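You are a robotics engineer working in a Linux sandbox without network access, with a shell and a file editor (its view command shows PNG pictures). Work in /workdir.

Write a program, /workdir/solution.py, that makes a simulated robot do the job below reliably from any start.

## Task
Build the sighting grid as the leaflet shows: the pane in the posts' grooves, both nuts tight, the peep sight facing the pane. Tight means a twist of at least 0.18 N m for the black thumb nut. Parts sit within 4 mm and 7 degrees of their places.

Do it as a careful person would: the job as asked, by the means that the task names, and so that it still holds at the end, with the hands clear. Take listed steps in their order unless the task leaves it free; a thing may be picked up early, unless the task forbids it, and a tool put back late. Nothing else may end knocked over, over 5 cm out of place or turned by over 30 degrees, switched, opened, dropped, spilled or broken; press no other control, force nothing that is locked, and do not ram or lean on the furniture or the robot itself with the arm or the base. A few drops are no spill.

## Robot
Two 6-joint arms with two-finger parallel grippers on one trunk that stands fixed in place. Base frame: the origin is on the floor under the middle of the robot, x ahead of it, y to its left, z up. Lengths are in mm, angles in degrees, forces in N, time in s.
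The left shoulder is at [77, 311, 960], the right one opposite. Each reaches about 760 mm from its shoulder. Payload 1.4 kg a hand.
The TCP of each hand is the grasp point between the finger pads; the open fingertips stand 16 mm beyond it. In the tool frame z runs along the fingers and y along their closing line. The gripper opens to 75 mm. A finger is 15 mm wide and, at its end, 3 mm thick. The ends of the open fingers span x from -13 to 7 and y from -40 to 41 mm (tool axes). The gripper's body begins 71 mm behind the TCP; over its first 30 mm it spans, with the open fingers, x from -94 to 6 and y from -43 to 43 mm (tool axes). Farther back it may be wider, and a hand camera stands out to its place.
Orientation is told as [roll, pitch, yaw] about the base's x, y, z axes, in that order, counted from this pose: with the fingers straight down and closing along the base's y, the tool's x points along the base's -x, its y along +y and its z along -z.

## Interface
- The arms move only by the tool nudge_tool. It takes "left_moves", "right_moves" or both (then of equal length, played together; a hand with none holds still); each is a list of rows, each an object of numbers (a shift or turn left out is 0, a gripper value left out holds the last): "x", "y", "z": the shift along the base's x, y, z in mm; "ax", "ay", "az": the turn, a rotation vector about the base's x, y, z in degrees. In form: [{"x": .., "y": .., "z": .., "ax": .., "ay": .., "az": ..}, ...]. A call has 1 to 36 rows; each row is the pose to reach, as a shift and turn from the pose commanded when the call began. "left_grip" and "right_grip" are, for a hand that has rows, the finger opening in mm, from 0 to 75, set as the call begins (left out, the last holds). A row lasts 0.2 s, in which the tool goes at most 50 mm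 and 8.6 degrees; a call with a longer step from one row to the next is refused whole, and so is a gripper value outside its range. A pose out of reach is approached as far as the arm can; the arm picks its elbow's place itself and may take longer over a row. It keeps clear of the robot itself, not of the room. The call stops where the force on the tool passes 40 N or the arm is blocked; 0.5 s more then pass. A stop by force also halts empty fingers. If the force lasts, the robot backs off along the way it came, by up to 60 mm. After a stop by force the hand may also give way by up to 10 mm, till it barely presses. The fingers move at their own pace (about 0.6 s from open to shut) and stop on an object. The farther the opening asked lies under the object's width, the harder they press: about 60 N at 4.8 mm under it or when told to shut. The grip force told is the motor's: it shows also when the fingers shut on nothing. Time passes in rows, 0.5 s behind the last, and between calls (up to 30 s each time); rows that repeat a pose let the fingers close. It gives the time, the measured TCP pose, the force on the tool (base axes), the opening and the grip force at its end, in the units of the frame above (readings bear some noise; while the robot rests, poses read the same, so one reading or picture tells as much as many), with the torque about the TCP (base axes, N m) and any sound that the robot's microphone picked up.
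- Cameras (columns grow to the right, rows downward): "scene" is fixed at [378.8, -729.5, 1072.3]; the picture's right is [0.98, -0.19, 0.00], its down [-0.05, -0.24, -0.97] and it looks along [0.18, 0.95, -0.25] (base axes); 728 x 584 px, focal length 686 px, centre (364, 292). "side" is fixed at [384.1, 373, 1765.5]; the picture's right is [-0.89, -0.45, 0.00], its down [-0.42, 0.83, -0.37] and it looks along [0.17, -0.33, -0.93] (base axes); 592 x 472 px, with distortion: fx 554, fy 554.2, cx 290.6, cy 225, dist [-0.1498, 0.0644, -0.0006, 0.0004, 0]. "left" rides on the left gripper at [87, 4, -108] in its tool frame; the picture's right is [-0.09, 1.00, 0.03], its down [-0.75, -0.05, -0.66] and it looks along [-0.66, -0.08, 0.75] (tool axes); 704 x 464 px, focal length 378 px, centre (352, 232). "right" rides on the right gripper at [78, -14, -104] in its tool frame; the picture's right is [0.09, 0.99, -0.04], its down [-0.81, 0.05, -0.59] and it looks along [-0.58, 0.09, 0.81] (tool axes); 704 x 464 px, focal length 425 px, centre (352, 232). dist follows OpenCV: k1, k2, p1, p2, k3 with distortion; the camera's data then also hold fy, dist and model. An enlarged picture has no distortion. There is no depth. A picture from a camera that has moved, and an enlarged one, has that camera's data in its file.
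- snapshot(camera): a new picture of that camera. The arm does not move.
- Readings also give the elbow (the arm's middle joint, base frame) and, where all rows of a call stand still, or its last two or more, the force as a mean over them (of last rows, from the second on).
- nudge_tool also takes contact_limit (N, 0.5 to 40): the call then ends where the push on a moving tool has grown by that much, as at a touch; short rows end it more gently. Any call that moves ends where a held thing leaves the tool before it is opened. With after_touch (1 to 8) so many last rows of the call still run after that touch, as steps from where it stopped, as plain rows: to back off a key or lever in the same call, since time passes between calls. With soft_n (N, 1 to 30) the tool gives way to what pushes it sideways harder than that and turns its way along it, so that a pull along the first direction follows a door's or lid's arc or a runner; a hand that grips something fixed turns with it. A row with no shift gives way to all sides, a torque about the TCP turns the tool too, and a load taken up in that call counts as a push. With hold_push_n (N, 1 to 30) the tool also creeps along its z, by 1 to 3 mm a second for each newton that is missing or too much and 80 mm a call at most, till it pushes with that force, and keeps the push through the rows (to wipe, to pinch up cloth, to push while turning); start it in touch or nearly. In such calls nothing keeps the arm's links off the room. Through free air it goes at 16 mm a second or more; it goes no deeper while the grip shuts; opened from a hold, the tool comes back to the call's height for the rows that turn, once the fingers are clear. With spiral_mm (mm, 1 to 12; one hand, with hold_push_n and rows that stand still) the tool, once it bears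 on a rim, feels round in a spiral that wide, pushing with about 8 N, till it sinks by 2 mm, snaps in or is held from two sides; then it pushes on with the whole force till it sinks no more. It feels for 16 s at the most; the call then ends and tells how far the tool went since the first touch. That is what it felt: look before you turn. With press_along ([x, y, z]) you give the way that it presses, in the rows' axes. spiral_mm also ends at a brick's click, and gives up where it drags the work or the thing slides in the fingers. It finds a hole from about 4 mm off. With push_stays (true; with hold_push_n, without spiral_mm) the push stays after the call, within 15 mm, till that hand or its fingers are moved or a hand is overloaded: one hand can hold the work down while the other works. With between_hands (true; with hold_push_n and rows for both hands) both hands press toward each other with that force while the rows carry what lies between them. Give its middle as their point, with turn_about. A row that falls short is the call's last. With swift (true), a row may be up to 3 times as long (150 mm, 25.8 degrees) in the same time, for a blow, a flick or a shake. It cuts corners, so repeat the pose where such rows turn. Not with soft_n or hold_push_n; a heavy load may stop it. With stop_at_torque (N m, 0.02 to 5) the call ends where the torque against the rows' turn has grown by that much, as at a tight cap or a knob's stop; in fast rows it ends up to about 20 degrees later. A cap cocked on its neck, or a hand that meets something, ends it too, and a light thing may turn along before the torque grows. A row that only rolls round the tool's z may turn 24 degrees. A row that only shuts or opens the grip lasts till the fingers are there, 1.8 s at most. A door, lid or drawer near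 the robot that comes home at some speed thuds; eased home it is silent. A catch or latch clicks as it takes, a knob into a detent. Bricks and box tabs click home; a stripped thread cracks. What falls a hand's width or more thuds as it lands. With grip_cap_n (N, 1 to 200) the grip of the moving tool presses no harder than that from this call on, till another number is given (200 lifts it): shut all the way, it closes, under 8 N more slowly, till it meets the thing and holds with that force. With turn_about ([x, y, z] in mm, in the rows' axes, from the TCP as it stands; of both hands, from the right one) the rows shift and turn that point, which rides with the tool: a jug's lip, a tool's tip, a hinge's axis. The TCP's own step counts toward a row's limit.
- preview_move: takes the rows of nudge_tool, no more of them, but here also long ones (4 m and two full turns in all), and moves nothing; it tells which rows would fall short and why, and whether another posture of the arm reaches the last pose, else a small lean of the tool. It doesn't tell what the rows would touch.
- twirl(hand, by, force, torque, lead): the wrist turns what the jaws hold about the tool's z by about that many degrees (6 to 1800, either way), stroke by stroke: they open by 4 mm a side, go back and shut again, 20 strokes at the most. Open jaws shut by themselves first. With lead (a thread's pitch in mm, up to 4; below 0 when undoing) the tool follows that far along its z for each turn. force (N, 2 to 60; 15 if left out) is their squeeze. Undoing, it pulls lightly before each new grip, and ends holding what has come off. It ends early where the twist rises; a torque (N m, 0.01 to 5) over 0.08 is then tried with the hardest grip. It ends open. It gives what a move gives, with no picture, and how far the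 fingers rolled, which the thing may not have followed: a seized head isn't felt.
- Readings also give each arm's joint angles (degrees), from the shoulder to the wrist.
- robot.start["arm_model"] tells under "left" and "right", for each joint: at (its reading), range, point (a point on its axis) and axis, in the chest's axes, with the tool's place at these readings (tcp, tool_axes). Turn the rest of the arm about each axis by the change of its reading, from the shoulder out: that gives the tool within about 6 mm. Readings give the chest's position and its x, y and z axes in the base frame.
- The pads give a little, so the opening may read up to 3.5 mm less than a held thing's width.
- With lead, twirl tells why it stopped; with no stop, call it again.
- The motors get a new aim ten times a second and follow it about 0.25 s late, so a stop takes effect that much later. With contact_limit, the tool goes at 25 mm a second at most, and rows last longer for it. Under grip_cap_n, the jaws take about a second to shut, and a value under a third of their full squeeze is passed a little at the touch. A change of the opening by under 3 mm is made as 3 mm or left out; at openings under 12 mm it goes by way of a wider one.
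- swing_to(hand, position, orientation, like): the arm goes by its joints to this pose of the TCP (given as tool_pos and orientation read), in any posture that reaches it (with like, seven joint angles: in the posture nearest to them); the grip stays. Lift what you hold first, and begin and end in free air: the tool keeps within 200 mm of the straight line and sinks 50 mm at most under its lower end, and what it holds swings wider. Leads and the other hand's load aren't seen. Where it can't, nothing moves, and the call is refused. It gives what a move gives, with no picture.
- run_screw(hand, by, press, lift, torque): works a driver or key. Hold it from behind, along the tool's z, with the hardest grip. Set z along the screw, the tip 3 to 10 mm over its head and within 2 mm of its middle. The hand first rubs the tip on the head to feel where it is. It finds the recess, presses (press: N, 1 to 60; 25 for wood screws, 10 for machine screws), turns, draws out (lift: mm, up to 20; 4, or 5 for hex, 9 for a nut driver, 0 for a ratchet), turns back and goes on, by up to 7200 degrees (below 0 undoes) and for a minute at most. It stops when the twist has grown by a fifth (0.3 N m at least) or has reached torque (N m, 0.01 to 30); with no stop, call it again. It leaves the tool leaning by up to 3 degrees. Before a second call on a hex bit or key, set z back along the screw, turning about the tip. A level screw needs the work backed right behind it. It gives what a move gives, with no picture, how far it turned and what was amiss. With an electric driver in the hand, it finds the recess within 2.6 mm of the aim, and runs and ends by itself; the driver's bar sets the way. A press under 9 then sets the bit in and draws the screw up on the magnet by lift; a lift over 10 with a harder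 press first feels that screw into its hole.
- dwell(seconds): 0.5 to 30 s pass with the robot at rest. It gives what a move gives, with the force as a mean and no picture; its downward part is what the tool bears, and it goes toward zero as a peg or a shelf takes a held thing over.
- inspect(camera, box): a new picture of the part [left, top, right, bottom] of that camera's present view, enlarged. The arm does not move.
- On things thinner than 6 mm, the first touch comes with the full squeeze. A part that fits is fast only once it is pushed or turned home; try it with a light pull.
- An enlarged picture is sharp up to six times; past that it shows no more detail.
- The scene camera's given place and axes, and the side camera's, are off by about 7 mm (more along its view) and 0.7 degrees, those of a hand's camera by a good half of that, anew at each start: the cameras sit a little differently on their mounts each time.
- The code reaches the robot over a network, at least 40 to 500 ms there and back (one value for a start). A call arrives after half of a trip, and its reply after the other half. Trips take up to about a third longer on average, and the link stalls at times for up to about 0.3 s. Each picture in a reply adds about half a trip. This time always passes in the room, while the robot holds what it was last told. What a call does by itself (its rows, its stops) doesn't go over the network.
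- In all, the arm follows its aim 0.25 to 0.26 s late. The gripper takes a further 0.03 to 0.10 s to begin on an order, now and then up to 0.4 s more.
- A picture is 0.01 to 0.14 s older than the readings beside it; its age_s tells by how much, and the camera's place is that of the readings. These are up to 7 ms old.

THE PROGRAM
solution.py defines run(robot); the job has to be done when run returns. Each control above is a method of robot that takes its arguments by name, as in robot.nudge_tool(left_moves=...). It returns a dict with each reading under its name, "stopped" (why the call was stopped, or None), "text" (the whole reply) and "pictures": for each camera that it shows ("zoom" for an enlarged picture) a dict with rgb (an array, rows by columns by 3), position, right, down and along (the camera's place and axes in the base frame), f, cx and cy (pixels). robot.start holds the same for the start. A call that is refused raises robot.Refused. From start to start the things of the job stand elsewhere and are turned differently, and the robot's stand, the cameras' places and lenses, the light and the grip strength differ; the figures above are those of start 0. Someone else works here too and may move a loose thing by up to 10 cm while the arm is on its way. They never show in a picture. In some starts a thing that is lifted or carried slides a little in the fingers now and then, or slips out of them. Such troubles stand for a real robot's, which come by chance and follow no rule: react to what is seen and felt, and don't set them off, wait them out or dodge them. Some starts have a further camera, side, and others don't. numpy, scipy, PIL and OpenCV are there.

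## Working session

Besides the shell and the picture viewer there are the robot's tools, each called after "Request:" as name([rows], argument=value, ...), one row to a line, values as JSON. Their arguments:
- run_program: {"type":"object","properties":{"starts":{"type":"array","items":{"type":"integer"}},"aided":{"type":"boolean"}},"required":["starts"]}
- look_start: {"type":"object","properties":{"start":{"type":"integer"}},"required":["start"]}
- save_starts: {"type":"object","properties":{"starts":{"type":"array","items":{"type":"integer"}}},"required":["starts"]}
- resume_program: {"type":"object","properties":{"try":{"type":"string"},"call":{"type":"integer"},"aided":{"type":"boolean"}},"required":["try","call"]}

Start 0 reads:
clock: 0.0
left_tool_pos: [262.4, 468.9, 1018.8]
left_orientation: [0.5, 0.2, 0.8]
left_ft_force: [0.2, 0.5, 0.4]
left_ft_torque: [0.01, -0.01, -0.03]
left_opening: 75.0
left_gripper_force: 0.0
left_joint angles: [-34.2, 6.4, 0.0, 89.1, 84.5, 90.5, -33.4]
left_elbow: [101.0, 328.0, 1222.1]
right_tool_pos: [299.4, -144.7, 958.8]
right_orientation: [0.7, 0.3, 0.7]
right_ft_force: [-0.3, 0.7, 0.2]
right_ft_torque: [0.03, -0.02, -0.03]
right_opening: 75.0
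right_gripper_force: 0.1
right_joint angles: [28.4, 11.3, 0.0, 97.1, 71.6, 89.2, 27.7]
right_elbow: [122.9, -266.0, 1219.0]
chest position: [-0.0, 0.1, 959.9]
chest axes: [[1.0, 0.0001, 0.0], [-0.0001, 1.0, 0.0], [0.0, 0.0, 1.0]]
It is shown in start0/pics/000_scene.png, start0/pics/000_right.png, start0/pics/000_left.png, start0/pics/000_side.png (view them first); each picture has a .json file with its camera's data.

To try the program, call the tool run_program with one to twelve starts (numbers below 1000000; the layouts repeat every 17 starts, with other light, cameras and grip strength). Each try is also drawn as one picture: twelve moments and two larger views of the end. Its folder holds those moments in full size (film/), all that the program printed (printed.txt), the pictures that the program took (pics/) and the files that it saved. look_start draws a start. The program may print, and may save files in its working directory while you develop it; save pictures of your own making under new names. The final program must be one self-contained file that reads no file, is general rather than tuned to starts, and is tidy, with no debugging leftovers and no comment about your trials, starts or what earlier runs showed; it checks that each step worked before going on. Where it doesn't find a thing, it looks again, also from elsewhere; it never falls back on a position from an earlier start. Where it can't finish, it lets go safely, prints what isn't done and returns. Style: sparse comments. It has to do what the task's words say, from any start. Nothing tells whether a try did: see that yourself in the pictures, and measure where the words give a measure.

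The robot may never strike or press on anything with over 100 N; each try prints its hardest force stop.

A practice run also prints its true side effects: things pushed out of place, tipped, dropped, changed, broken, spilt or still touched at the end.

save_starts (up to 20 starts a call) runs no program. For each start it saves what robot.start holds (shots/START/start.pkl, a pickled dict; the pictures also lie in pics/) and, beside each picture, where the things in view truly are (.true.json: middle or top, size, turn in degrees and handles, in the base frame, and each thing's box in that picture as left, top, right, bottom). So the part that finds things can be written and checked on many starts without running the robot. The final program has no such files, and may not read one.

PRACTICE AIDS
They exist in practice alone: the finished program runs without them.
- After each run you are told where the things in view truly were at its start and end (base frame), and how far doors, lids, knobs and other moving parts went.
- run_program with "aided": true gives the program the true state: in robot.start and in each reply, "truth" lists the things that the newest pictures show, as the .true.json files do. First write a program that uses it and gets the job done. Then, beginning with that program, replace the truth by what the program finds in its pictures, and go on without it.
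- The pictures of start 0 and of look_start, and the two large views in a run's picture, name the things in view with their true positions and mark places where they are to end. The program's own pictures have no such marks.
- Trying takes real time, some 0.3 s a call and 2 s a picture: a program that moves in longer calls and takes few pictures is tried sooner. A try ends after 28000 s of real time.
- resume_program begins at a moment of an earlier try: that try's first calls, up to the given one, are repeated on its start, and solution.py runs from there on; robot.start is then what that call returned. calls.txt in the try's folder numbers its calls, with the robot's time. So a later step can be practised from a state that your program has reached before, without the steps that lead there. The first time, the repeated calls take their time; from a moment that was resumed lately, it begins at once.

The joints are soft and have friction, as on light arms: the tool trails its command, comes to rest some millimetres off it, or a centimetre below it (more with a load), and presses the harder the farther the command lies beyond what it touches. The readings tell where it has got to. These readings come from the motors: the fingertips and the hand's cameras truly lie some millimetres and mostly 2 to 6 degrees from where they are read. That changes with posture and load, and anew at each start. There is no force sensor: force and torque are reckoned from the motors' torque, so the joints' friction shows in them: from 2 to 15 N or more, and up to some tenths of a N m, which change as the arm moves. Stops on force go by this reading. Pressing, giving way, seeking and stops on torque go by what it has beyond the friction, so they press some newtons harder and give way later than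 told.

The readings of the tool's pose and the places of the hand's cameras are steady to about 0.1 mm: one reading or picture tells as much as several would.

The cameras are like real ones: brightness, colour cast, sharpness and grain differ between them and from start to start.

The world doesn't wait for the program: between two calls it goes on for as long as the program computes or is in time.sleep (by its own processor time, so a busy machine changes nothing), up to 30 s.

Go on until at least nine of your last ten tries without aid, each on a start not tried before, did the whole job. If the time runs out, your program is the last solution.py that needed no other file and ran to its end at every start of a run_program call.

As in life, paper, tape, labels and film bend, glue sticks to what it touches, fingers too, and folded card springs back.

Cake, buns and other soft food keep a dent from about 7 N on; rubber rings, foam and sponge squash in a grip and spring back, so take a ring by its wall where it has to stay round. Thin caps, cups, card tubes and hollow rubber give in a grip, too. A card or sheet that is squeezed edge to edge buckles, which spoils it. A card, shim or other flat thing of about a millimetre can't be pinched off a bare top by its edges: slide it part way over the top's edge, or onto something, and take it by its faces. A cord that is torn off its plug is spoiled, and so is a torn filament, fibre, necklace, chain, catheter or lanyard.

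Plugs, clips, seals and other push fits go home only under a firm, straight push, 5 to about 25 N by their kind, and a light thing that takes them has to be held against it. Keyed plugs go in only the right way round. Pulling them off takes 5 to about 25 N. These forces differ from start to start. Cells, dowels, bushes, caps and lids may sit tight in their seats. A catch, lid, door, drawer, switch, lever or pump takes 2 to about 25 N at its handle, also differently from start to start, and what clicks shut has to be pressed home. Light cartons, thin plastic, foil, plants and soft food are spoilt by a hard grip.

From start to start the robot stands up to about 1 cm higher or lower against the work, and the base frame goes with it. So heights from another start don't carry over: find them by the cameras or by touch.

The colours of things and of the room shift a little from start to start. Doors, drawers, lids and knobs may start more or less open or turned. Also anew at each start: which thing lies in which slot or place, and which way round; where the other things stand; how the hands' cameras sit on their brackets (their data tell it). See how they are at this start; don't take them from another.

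```bash
cd /workdir; ls -laR . | head -50; cat start0/pics/*.json
```

```text
.:
total 16
drwxr-xr-x  4 agent agent 4096 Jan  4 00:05 .
drwxr-xr-x 22 root  root  4096 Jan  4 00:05 ..
drwxr-xr-x  2 agent agent 4096 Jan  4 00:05 pics
drwxr-xr-x  3 agent agent 4096 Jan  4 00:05 start0

./pics:
total 8
drwxr-xr-x 2 agent agent 4096 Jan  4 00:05 .
drwxr-xr-x 4 agent agent 4096 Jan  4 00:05 ..

./start0:
total 12
drwxr-xr-x 3 agent agent 4096 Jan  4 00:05 .
drwxr-xr-x 4 agent agent 4096 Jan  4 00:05 ..
drwxr-xr-x 2 agent agent 4096 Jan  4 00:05 pics

./start0/pics:
total 1772
drwxr-xr-x 2 agent agent   4096 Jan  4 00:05 .
drwxr-xr-x 3 agent agent   4096 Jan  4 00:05 ..
-rw-r--r-- 1 agent agent    196 Jan  1  1970 000_left.json
-rw-r--r-- 1 agent agent 403427 Jan  1  1970 000_left.png
-rw-r--r-- 1 agent agent    194 Jan  1  1970 000_right.json
-rw-r--r-- 1 agent agent 432056 Jan  1  1970 000_right.png
-rw-r--r-- 1 agent agent    194 Jan  1  1970 000_scene.json
-rw-r--r-- 1 agent agent 543489 Jan  1  1970 000_scene.png
-rw-r--r-- 1 agent agent    276 Jan  1  1970 000_side.json
-rw-r--r-- 1 agent agent 402055 Jan  1  1970 000_side.png
{"position": [175.8, 471.1, 1126.3], "right": [0.0758, 0.9968, -0.024], "down": [0.7481, -0.041, 0.6623], "along": [0.6592, -0.0681, -0.7489], "f": 377.9, "cx": 352.0, "cy": 232.0, "age_s": 0.115}{"position": [221.8, -160.7, 1063.1], "right": [-0.1058, 0.993, 0.0534], "down": [0.8102, 0.055, 0.5835], "along": [0.5765, 0.105, -0.8103], "f": 425.4, "cx": 352.0, "cy": 232.0, "age_s": 0.119}{"position": [378.8, -729.5, 1072.3], "right": [0.982, -0.1891, 0.0], "down": [-0.047, -0.244, -0.9686], "along": [0.1831, 0.9512, -0.2485], "f": 685.9, "cx": 364.0, "cy": 292.0, "age_s": 0.093}{"position": [384.1, 373.0, 1765.5], "right": [-0.8933, -0.4494, 0.0], "down":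 [-0.4169, 0.8287, -0.3734], "along": [0.1678, -0.3336, -0.9277], "f": 554.0, "cx": 290.6, "cy": 225.0, "fy": 554.2, "dist": [-0.1498, 0.0644, -0.0006, 0.0004, 0], "model": "radial", "age_s": 0.104}
```

View /workdir/start0/pics/000_scene.png

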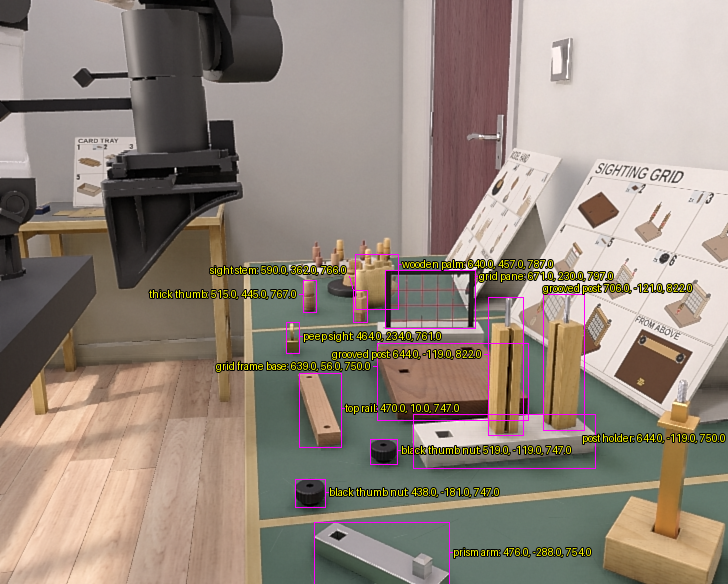

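View /workdir/start0/pics/000_right.png

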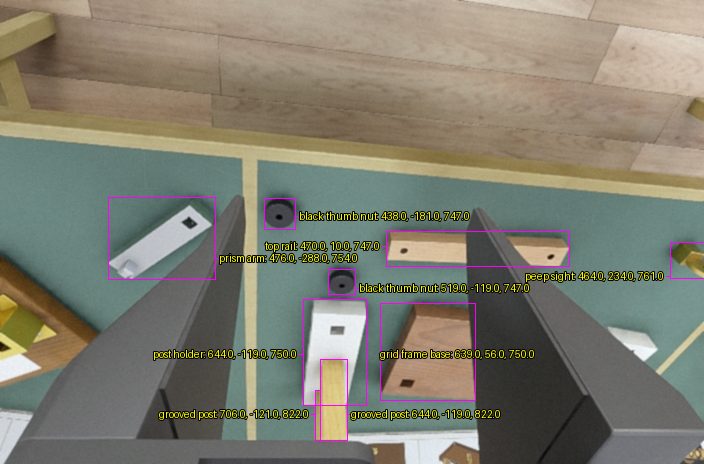

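View /workdir/start0/pics/000_left.png

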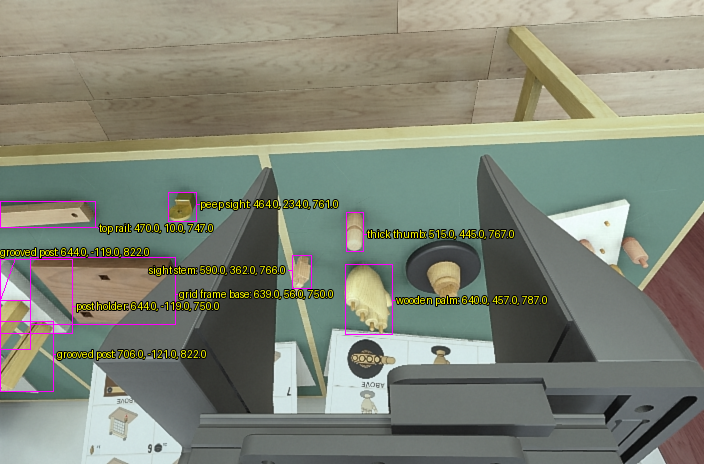

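View /workdir/start0/pics/000_side.png

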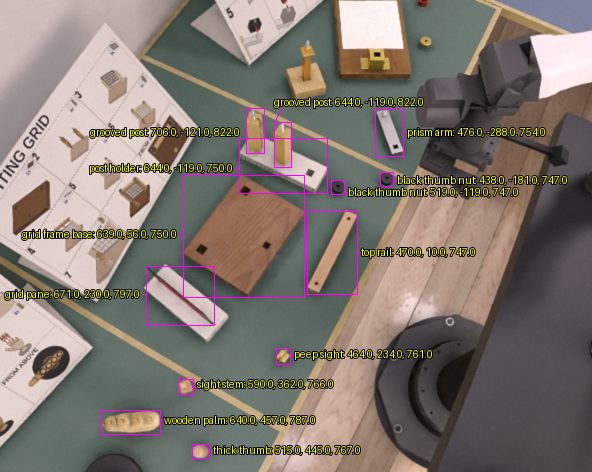

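Request:
save_starts(starts=[0,1,2,3,4,5,6,7,8,9,10,11,12,13,14,15,16])

```text
shots/0: start.pkl, pics/000_scene.true.json, pics/000_right.true.json, pics/000_left.true.json, pics/000_side.true.json
shots/1: start.pkl, pics/000_scene.true.json, pics/000_right.true.json, pics/000_left.true.json, pics/000_side.true.json
shots/2: start.pkl, pics/000_scene.true.json, pics/000_right.true.json, pics/000_left.true.json, pics/000_side.true.json
shots/3: start.pkl, pics/000_scene.true.json, pics/000_right.true.json, pics/000_left.true.json, pics/000_side.true.json
shots/4: start.pkl, pics/000_scene.true.json, pics/000_right.true.json, pics/000_left.true.json, pics/000_side.true.json
shots/5: start.pkl, pics/000_scene.true.json, pics/000_right.true.json, pics/000_left.true.json, pics/000_side.true.json
shots/6: start.pkl, pics/000_scene.true.json, pics/000_right.true.json, pics/000_left.true.json, pics/000_side.true.json
shots/7: start.pkl, pics/000_scene.true.json, pics/000_right.true.json, pics/000_left.true.json, pics/000_side.true.json
shots/8: start.pkl, pics/000_scene.true.json, pics/000_right.true.json, pics/000_left.true.json, pics/000_side.true.json
shots/9: start.pkl, pics/000_scene.true.json, pics/000_right.true.json, pics/000_left.true.json, pics/000_side.true.json
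shots/10: start.pkl, pics/000_scene.true.json, pics/000_right.true.json, pics/000_left.true.json, pics/000_side.true.json
shots/11: start.pkl, pics/000_scene.true.json, pics/000_right.true.json, pics/000_left.true.json, pics/000_side.true.json
shots/12: start.pkl, pics/000_scene.true.json, pics/000_right.true.json, pics/000_left.true.json, pics/000_side.true.json
shots/13: start.pkl, pics/000_scene.true.json, pics/000_right.true.json, pics/000_left.true.json, pics/000_side.true.json
shots/14: start.pkl, pics/000_scene.true.json, pics/000_right.true.json, pics/000_left.true.json, pics/000_side.true.json
shots/15: start.pkl, pics/000_scene.true.json, pics/000_right.true.json, pics/000_left.true.json, pics/000_side.true.json
shots/16: start.pkl, pics/000_scene.true.json, pics/000_right.true.json, pics/000_left.true.json, pics/000_side.true.json
```

```bash
cd /workdir; ls -R . | head -60; nproc; free -g; python3 -c "import cv2, numpy, scipy; print(cv2.__version__, numpy.__version__, scipy.__version__)"; python3 --version; pip list 2>/dev/null
```

```text
.:
pics
shots
start0

./pics:

./shots:
0
1
10
11
12
13
14
15
16
2
3
4
5
6
7
8
9

./shots/0:
pics
start.pkl

./shots/0/pics:
000_left.json
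000_left.png
000_left.true.json
000_right.json
000_right.png
000_right.true.json
000_scene.json
000_scene.png
000_scene.true.json
000_side.json
000_side.png
000_side.true.json

./shots/1:
pics
start.pkl

./shots/1/pics:
000_left.json
000_left.png
000_left.true.json
000_right.json
000_right.png
000_right.true.json
000_scene.json
000_scene.png
000_scene.true.json
000_side.json
000_side.png
2
               total        used        free      shared  buff/cache   available
Mem:               3           0           3           0           0           3
Swap:              0           0           0
4.12.0 2.3.5 1.16.1
Python 3.13.15
```

```bash
cd /workdir; cat shots/0/pics/000_scene.true.json; echo; cat shots/0/pics/000_side.true.json; echo; python3 -c "
import pickle
s=pickle.load(open('shots/0/start.pkl','rb'))
for k,v in s.items():
    if k=='pictures':
        for c,p in v.items(): print(c,{a:(b if a!='rgb' else b.shape) for a,b in p.items()})
    else: print(k,v)
"
```

```text
{"time_s": 0.0, "things": [{"name": "grid frame base", "centre": [639.0, 56.0, 750.0], "size": [200.0, 150.0, 22.0], "yaw": -96.0, "tilt": 0, "foot_top_z": [739.0, 761.0], "box": [377, 343, 528, 420]}, {"name": "grooved post", "centre": [706.0, -121.0, 822.0], "size": [24.0, 24.0, 155.0], "yaw": -169.0, "tilt": 0, "foot_top_z": [744.0, 899.0], "box": [543, 294, 584, 430]}, {"name": "grooved post", "centre": [644.0, -119.0, 822.0], "size": [24.0, 24.0, 155.0], "yaw": -94.0, "tilt": 0, "foot_top_z": [744.0, 899.0], "box": [488, 297, 523, 435]}, {"name": "grid pane", "centre": [671.0, 230.0, 797.0], "size": [134.0, 3.0, 108.0], "yaw": 169.0, "tilt": 2, "foot_top_z": [743.0, 851.0], "box": [385, 270, 475, 328]}, {"name": "top rail", "centre": [470.0, 10.0, 747.0], "size": [176.0, 24.0, 15.0], "yaw":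 -90.0, "tilt": 0, "foot_top_z": [739.0, 754.0], "box": [299, 373, 341, 447]}, {"name": "sight stem", "centre": [590.0, 362.0, 766.0], "size": [18.0, 18.0, 53.0], "yaw": -43.0, "tilt": 0, "foot_top_z": [739.0, 792.0], "box": [353, 290, 367, 322]}, {"name": "peep sight", "centre": [464.0, 234.0, 761.0], "size": [28.0, 18.0, 44.0], "yaw": 82.0, "tilt": 0, "foot_top_z": [739.0, 783.0], "box": [286, 322, 299, 353]}, {"name": "black thumb nut", "centre": [519.0, -119.0, 747.0], "size": [26.0, 26.0, 16.0], "yaw": -179.0, "tilt": 0, "foot_top_z": [739.0, 755.0], "box": [370, 439, 397, 464]}, {"name": "black thumb nut", "centre": [438.0, -181.0, 747.0], "size": [26.0, 26.0, 16.0], "yaw": 132.0, "tilt": 0, "foot_top_z": [739.0, 755.0], "box": [295, 479, 325, 507]}, {"name": "prism arm", "centre": [476.0, -288.0, 754.0], "size": [107.0, 26.0, 29.0], "yaw": -49.0, "tilt": 0, "foot_top_z": [739.0, 768.0], "box": [314, 522, 449, 584]}, {"name": "thick thumb", "centre": [515.0, 445.0, 767.0], "size": [23.0, 23.0, 56.0], "yaw": -78.0, "tilt": 0, "foot_top_z": [739.0, 795.0], "box": [303, 280, 316, 312]}, {"name": "post holder", "centre": [644.0, -119.0, 750.0], "size": [56.0, 176.0, 21.0], "yaw": 89.0, "tilt": 0, "foot_top_z": [739.0, 760.0], "box": [413, 414, 595, 468]}, {"name": "wooden palm", "centre": [640.0, 457.0, 787.0], "size": [102.0, 33.0, 95.0], "yaw": -147.0, "tilt": 0, "foot_top_z": [739.0, 834.0], "box": [355, 254, 398, 309]}]}
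{"time_s": 0.0, "things": [{"name": "grid frame base", "centre": [639.0, 56.0, 750.0], "size": [200.0, 150.0, 22.0], "yaw": -96.0, "tilt": 0, "foot_top_z": [739.0, 761.0], "box": [183, 175, 304, 297]}, {"name": "grooved post", "centre": [706.0, -121.0, 822.0], "size": [24.0, 24.0, 155.0], "yaw": -169.0, "tilt": 0, "foot_top_z": [744.0, 899.0], "box": [246, 108, 264, 153]}, {"name": "grooved post", "centre": [644.0, -119.0, 822.0], "size": [24.0, 24.0, 155.0], "yaw": -94.0, "tilt": 0, "foot_top_z": [744.0, 899.0], "box": [274, 122, 291, 167]}, {"name": "grid pane", "centre": [671.0, 230.0, 797.0], "size": [134.0, 3.0, 108.0], "yaw": 169.0, "tilt": 2, "foot_top_z": [743.0, 851.0], "box": [146, 266, 214, 325]}, {"name": "top rail", "centre": [470.0, 10.0, 747.0], "size": [176.0, 24.0, 15.0], "yaw": -90.0, "tilt": 0, "foot_top_z": [739.0, 754.0], "box": [307, 211, 357, 294]}, {"name": "sight stem", "centre": [590.0, 362.0, 766.0], "size": [18.0, 18.0, 53.0], "yaw": -43.0, "tilt": 0, "foot_top_z": [739.0, 792.0], "box": [178, 379, 193, 394]}, {"name": "peep sight", "centre": [464.0, 234.0, 761.0], "size": [28.0, 18.0, 44.0], "yaw": 82.0, "tilt": 0, "foot_top_z": [739.0, 783.0], "box": [276, 348, 290, 364]}, {"name": "black thumb nut", "centre": [519.0, -119.0, 747.0], "size": [26.0, 26.0, 16.0], "yaw": -179.0, "tilt": 0, "foot_top_z": [739.0, 755.0], "box": [331, 180, 344, 194]}, {"name": "black thumb nut", "centre": [438.0, -181.0, 747.0], "size": [26.0, 26.0, 16.0], "yaw": 132.0, "tilt": 0, "foot_top_z": [739.0, 755.0], "box": [380, 172, 393, 186]}, {"name": "prism arm", "centre": [476.0, -288.0, 754.0], "size": [107.0, 26.0, 29.0], "yaw": -49.0, "tilt": 0, "foot_top_z": [739.0, 768.0], "box": [375, 109, 403, 156]}, {"name": "thick thumb", "centre": [515.0, 445.0, 767.0], "size":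 [23.0, 23.0, 56.0], "yaw": -78.0, "tilt": 0, "foot_top_z": [739.0, 795.0], "box": [192, 444, 209, 458]}, {"name": "post holder", "centre": [644.0, -119.0, 750.0], "size": [56.0, 176.0, 21.0], "yaw": 89.0, "tilt": 0, "foot_top_z": [739.0, 760.0], "box": [239, 138, 327, 193]}, {"name": "wooden palm", "centre": [640.0, 457.0, 787.0], "size": [102.0, 33.0, 95.0], "yaw": -147.0, "tilt": 0, "foot_top_z": [739.0, 834.0], "box": [101, 410, 160, 434]}]}
stopped None
text clock: 0.0
left_tool_pos: [262.4, 468.9, 1018.8]
left_orientation: [0.5, 0.2, 0.8]
left_ft_force: [0.2, 0.5, 0.4]
left_ft_torque: [0.01, -0.01, -0.03]
left_opening: 75.0
left_gripper_force: 0.0
left_joint angles: [-34.2, 6.4, 0.0, 89.1, 84.5, 90.5, -33.4]
left_elbow: [101.0, 328.0, 1222.1]
right_tool_pos: [299.4, -144.7, 958.8]
right_orientation: [0.7, 0.3, 0.7]
right_ft_force: [-0.3, 0.7, 0.2]
right_ft_torque: [0.03, -0.02, -0.03]
right_opening: 75.0
right_gripper_force: 0.1
right_joint angles: [28.4, 11.3, 0.0, 97.1, 71.6, 89.2, 27.7]
right_elbow: [122.9, -266.0, 1219.0]
chest position: [-0.0, 0.1, 959.9]
chest axes: [[1.0, 0.0001, 0.0], [-0.0001, 1.0, 0.0], [0.0, 0.0, 1.0]]
clock 0.0
left_tool_pos [262.4, 468.9, 1018.8]
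left_orientation [0.5, 0.2, 0.8]
left_ft_force [0.2, 0.5, 0.4]
left_ft_torque [0.01, -0.01, -0.03]
left_opening 75.0
left_gripper_force 0.0
left_joint angles [-34.2, 6.4, 0.0, 89.1, 84.5, 90.5, -33.4]
left_elbow [101.0, 328.0, 1222.1]
right_tool_pos [299.4, -144.7, 958.8]
right_orientation [0.7, 0.3, 0.7]
right_ft_force [-0.3, 0.7, 0.2]
right_ft_torque [0.03, -0.02, -0.03]
right_opening 75.0
right_gripper_force 0.1
right_joint angles [28.4, 11.3, 0.0, 97.1, 71.6, 89.2, 27.7]
right_elbow [122.9, -266.0, 1219.0]
chest position [-0.0, 0.1, 959.9]
chest axes [[1.0, 0.0001, 0.0], [-0.0001, 1.0, 0.0], [0.0, 0.0, 1.0]]
scene {'position': array([ 378.8, -729.5, 1072.3]), 'right': array([ 0.982 , -0.1891,  0.    ]), 'down': array([-0.047 , -0.244 , -0.9686]), 'along': array([ 0.1831,  0.9512, -0.2485]), 'f': 685.9, 'cx': 364.0, 'cy': 292.0, 'age_s': 0.093, 'rgb': (584, 728, 3)}
right {'position': array([ 221.8, -160.7, 1063.1]), 'right': array([-0.1058,  0.993 ,  0.0534]), 'down': array([0.8102, 0.055 , 0.5835]), 'along': array([ 0.5765,  0.105 , -0.8103]), 'f': 425.4, 'cx': 352.0, 'cy': 232.0, 'age_s': 0.119, 'rgb': (464, 704, 3)}
left {'position': array([ 175.8,  471.1, 1126.3]), 'right': array([ 0.0758,  0.9968, -0.024 ]), 'down': array([ 0.7481, -0.041 ,  0.6623]), 'along': array([ 0.6592, -0.0681, -0.7489]), 'f': 377.9, 'cx': 352.0, 'cy': 232.0, 'age_s': 0.115, 'rgb': (464, 704, 3)}
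side {'position': array([ 384.1,  373. , 1765.5]), 'right': array([-0.8933, -0.4494,  0.    ]), 'down': array([-0.4169,  0.8287, -0.3734]), 'along': array([ 0.1678, -0.3336, -0.9277]), 'f': 554.0, 'cx': 290.6, 'cy': 225.0, 'fy': 554.2, 'dist': array([-0.1498,  0.0644, -0.0006,  0.0004,  0.    ]), 'model': 'radial', 'age_s': 0.104, 'rgb': (472, 592, 3)}
arm_model {'left': {'at': [-34.22, 6.35, 0.0, 89.09, 84.46, 90.5, -33.43], 'range': [[-148.0, 173.0], [-88.0, 118.0], [0.0, 0.0], [2.0, 175.0], [-88.0, 88.0], [2.0, 178.0], [-118.0, 118.0]], 'point': [[60.0, 300.0, -40.9], [76.6, 311.2, 0.0], [76.6, 311.2, 0.0], [100.7, 327.7, 262.4], [307.1, 468.0, 298.9], [339.8, 490.3, 225.0], [307.0, 468.4, 189.6]], 'axis': [[0.0, 0.0, -1.0], [-0.5624, 0.8268, 0.0], [0.0, 0.0, 0.0], [-0.5624, 0.8268, 0.0], [-0.5624, 0.8268, 0.0], [0.8268, 0.5624, 0.0017], [0.0035, -0.0082, 1.0]], 'slides': [False, False, False, False, False, False, False], 'tcp': [262.6, 468.9, 58.7], 'tool_axes': [[-0.9999, -0.0139, 0.0033], [-0.0139, 0.9999, 0.0082], [-0.0035, 0.0082, -1.0]]}, 'right': {'at': [28.4, 11.29, 0.0, 97.06, 71.58, 89.21, 27.74], 'range': [[-148.0, 173.0], [-88.0, 118.0], [0.0, 0.0], [2.0, 175.0], [-88.0, 88.0], [2.0, 178.0], [-118.0, 118.0]], 'point': [[60.0, -300.0, -40.9], [77.6, -290.5, 0.0], [77.6, -290.5, 0.0], [123.0, -265.9, 258.9], [344.2, -146.3, 238.7], [379.0, -127.5, 164.8], [344.1, -145.8, 129.4]], 'axis': [[0.0, 0.0, 1.0], [-0.4757, 0.8796, 0.0], [0.0, 0.0, 0.0], [-0.4757, 0.8796, 0.0], [-0.4757, 0.8796, 0.0], [-0.8796, -0.4757, -0.0013], [-0.0054, 0.0127, -0.9999]], 'slides': [False, False, False, False, False, False, False], 'tcp': [299.4, -144.7, -1.3], 'tool_axes': [[-0.9999, -0.0115, 0.0053], [-0.0115, 0.9999, 0.0128], [-0.0054, 0.0127, -0.9999]]}}
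```

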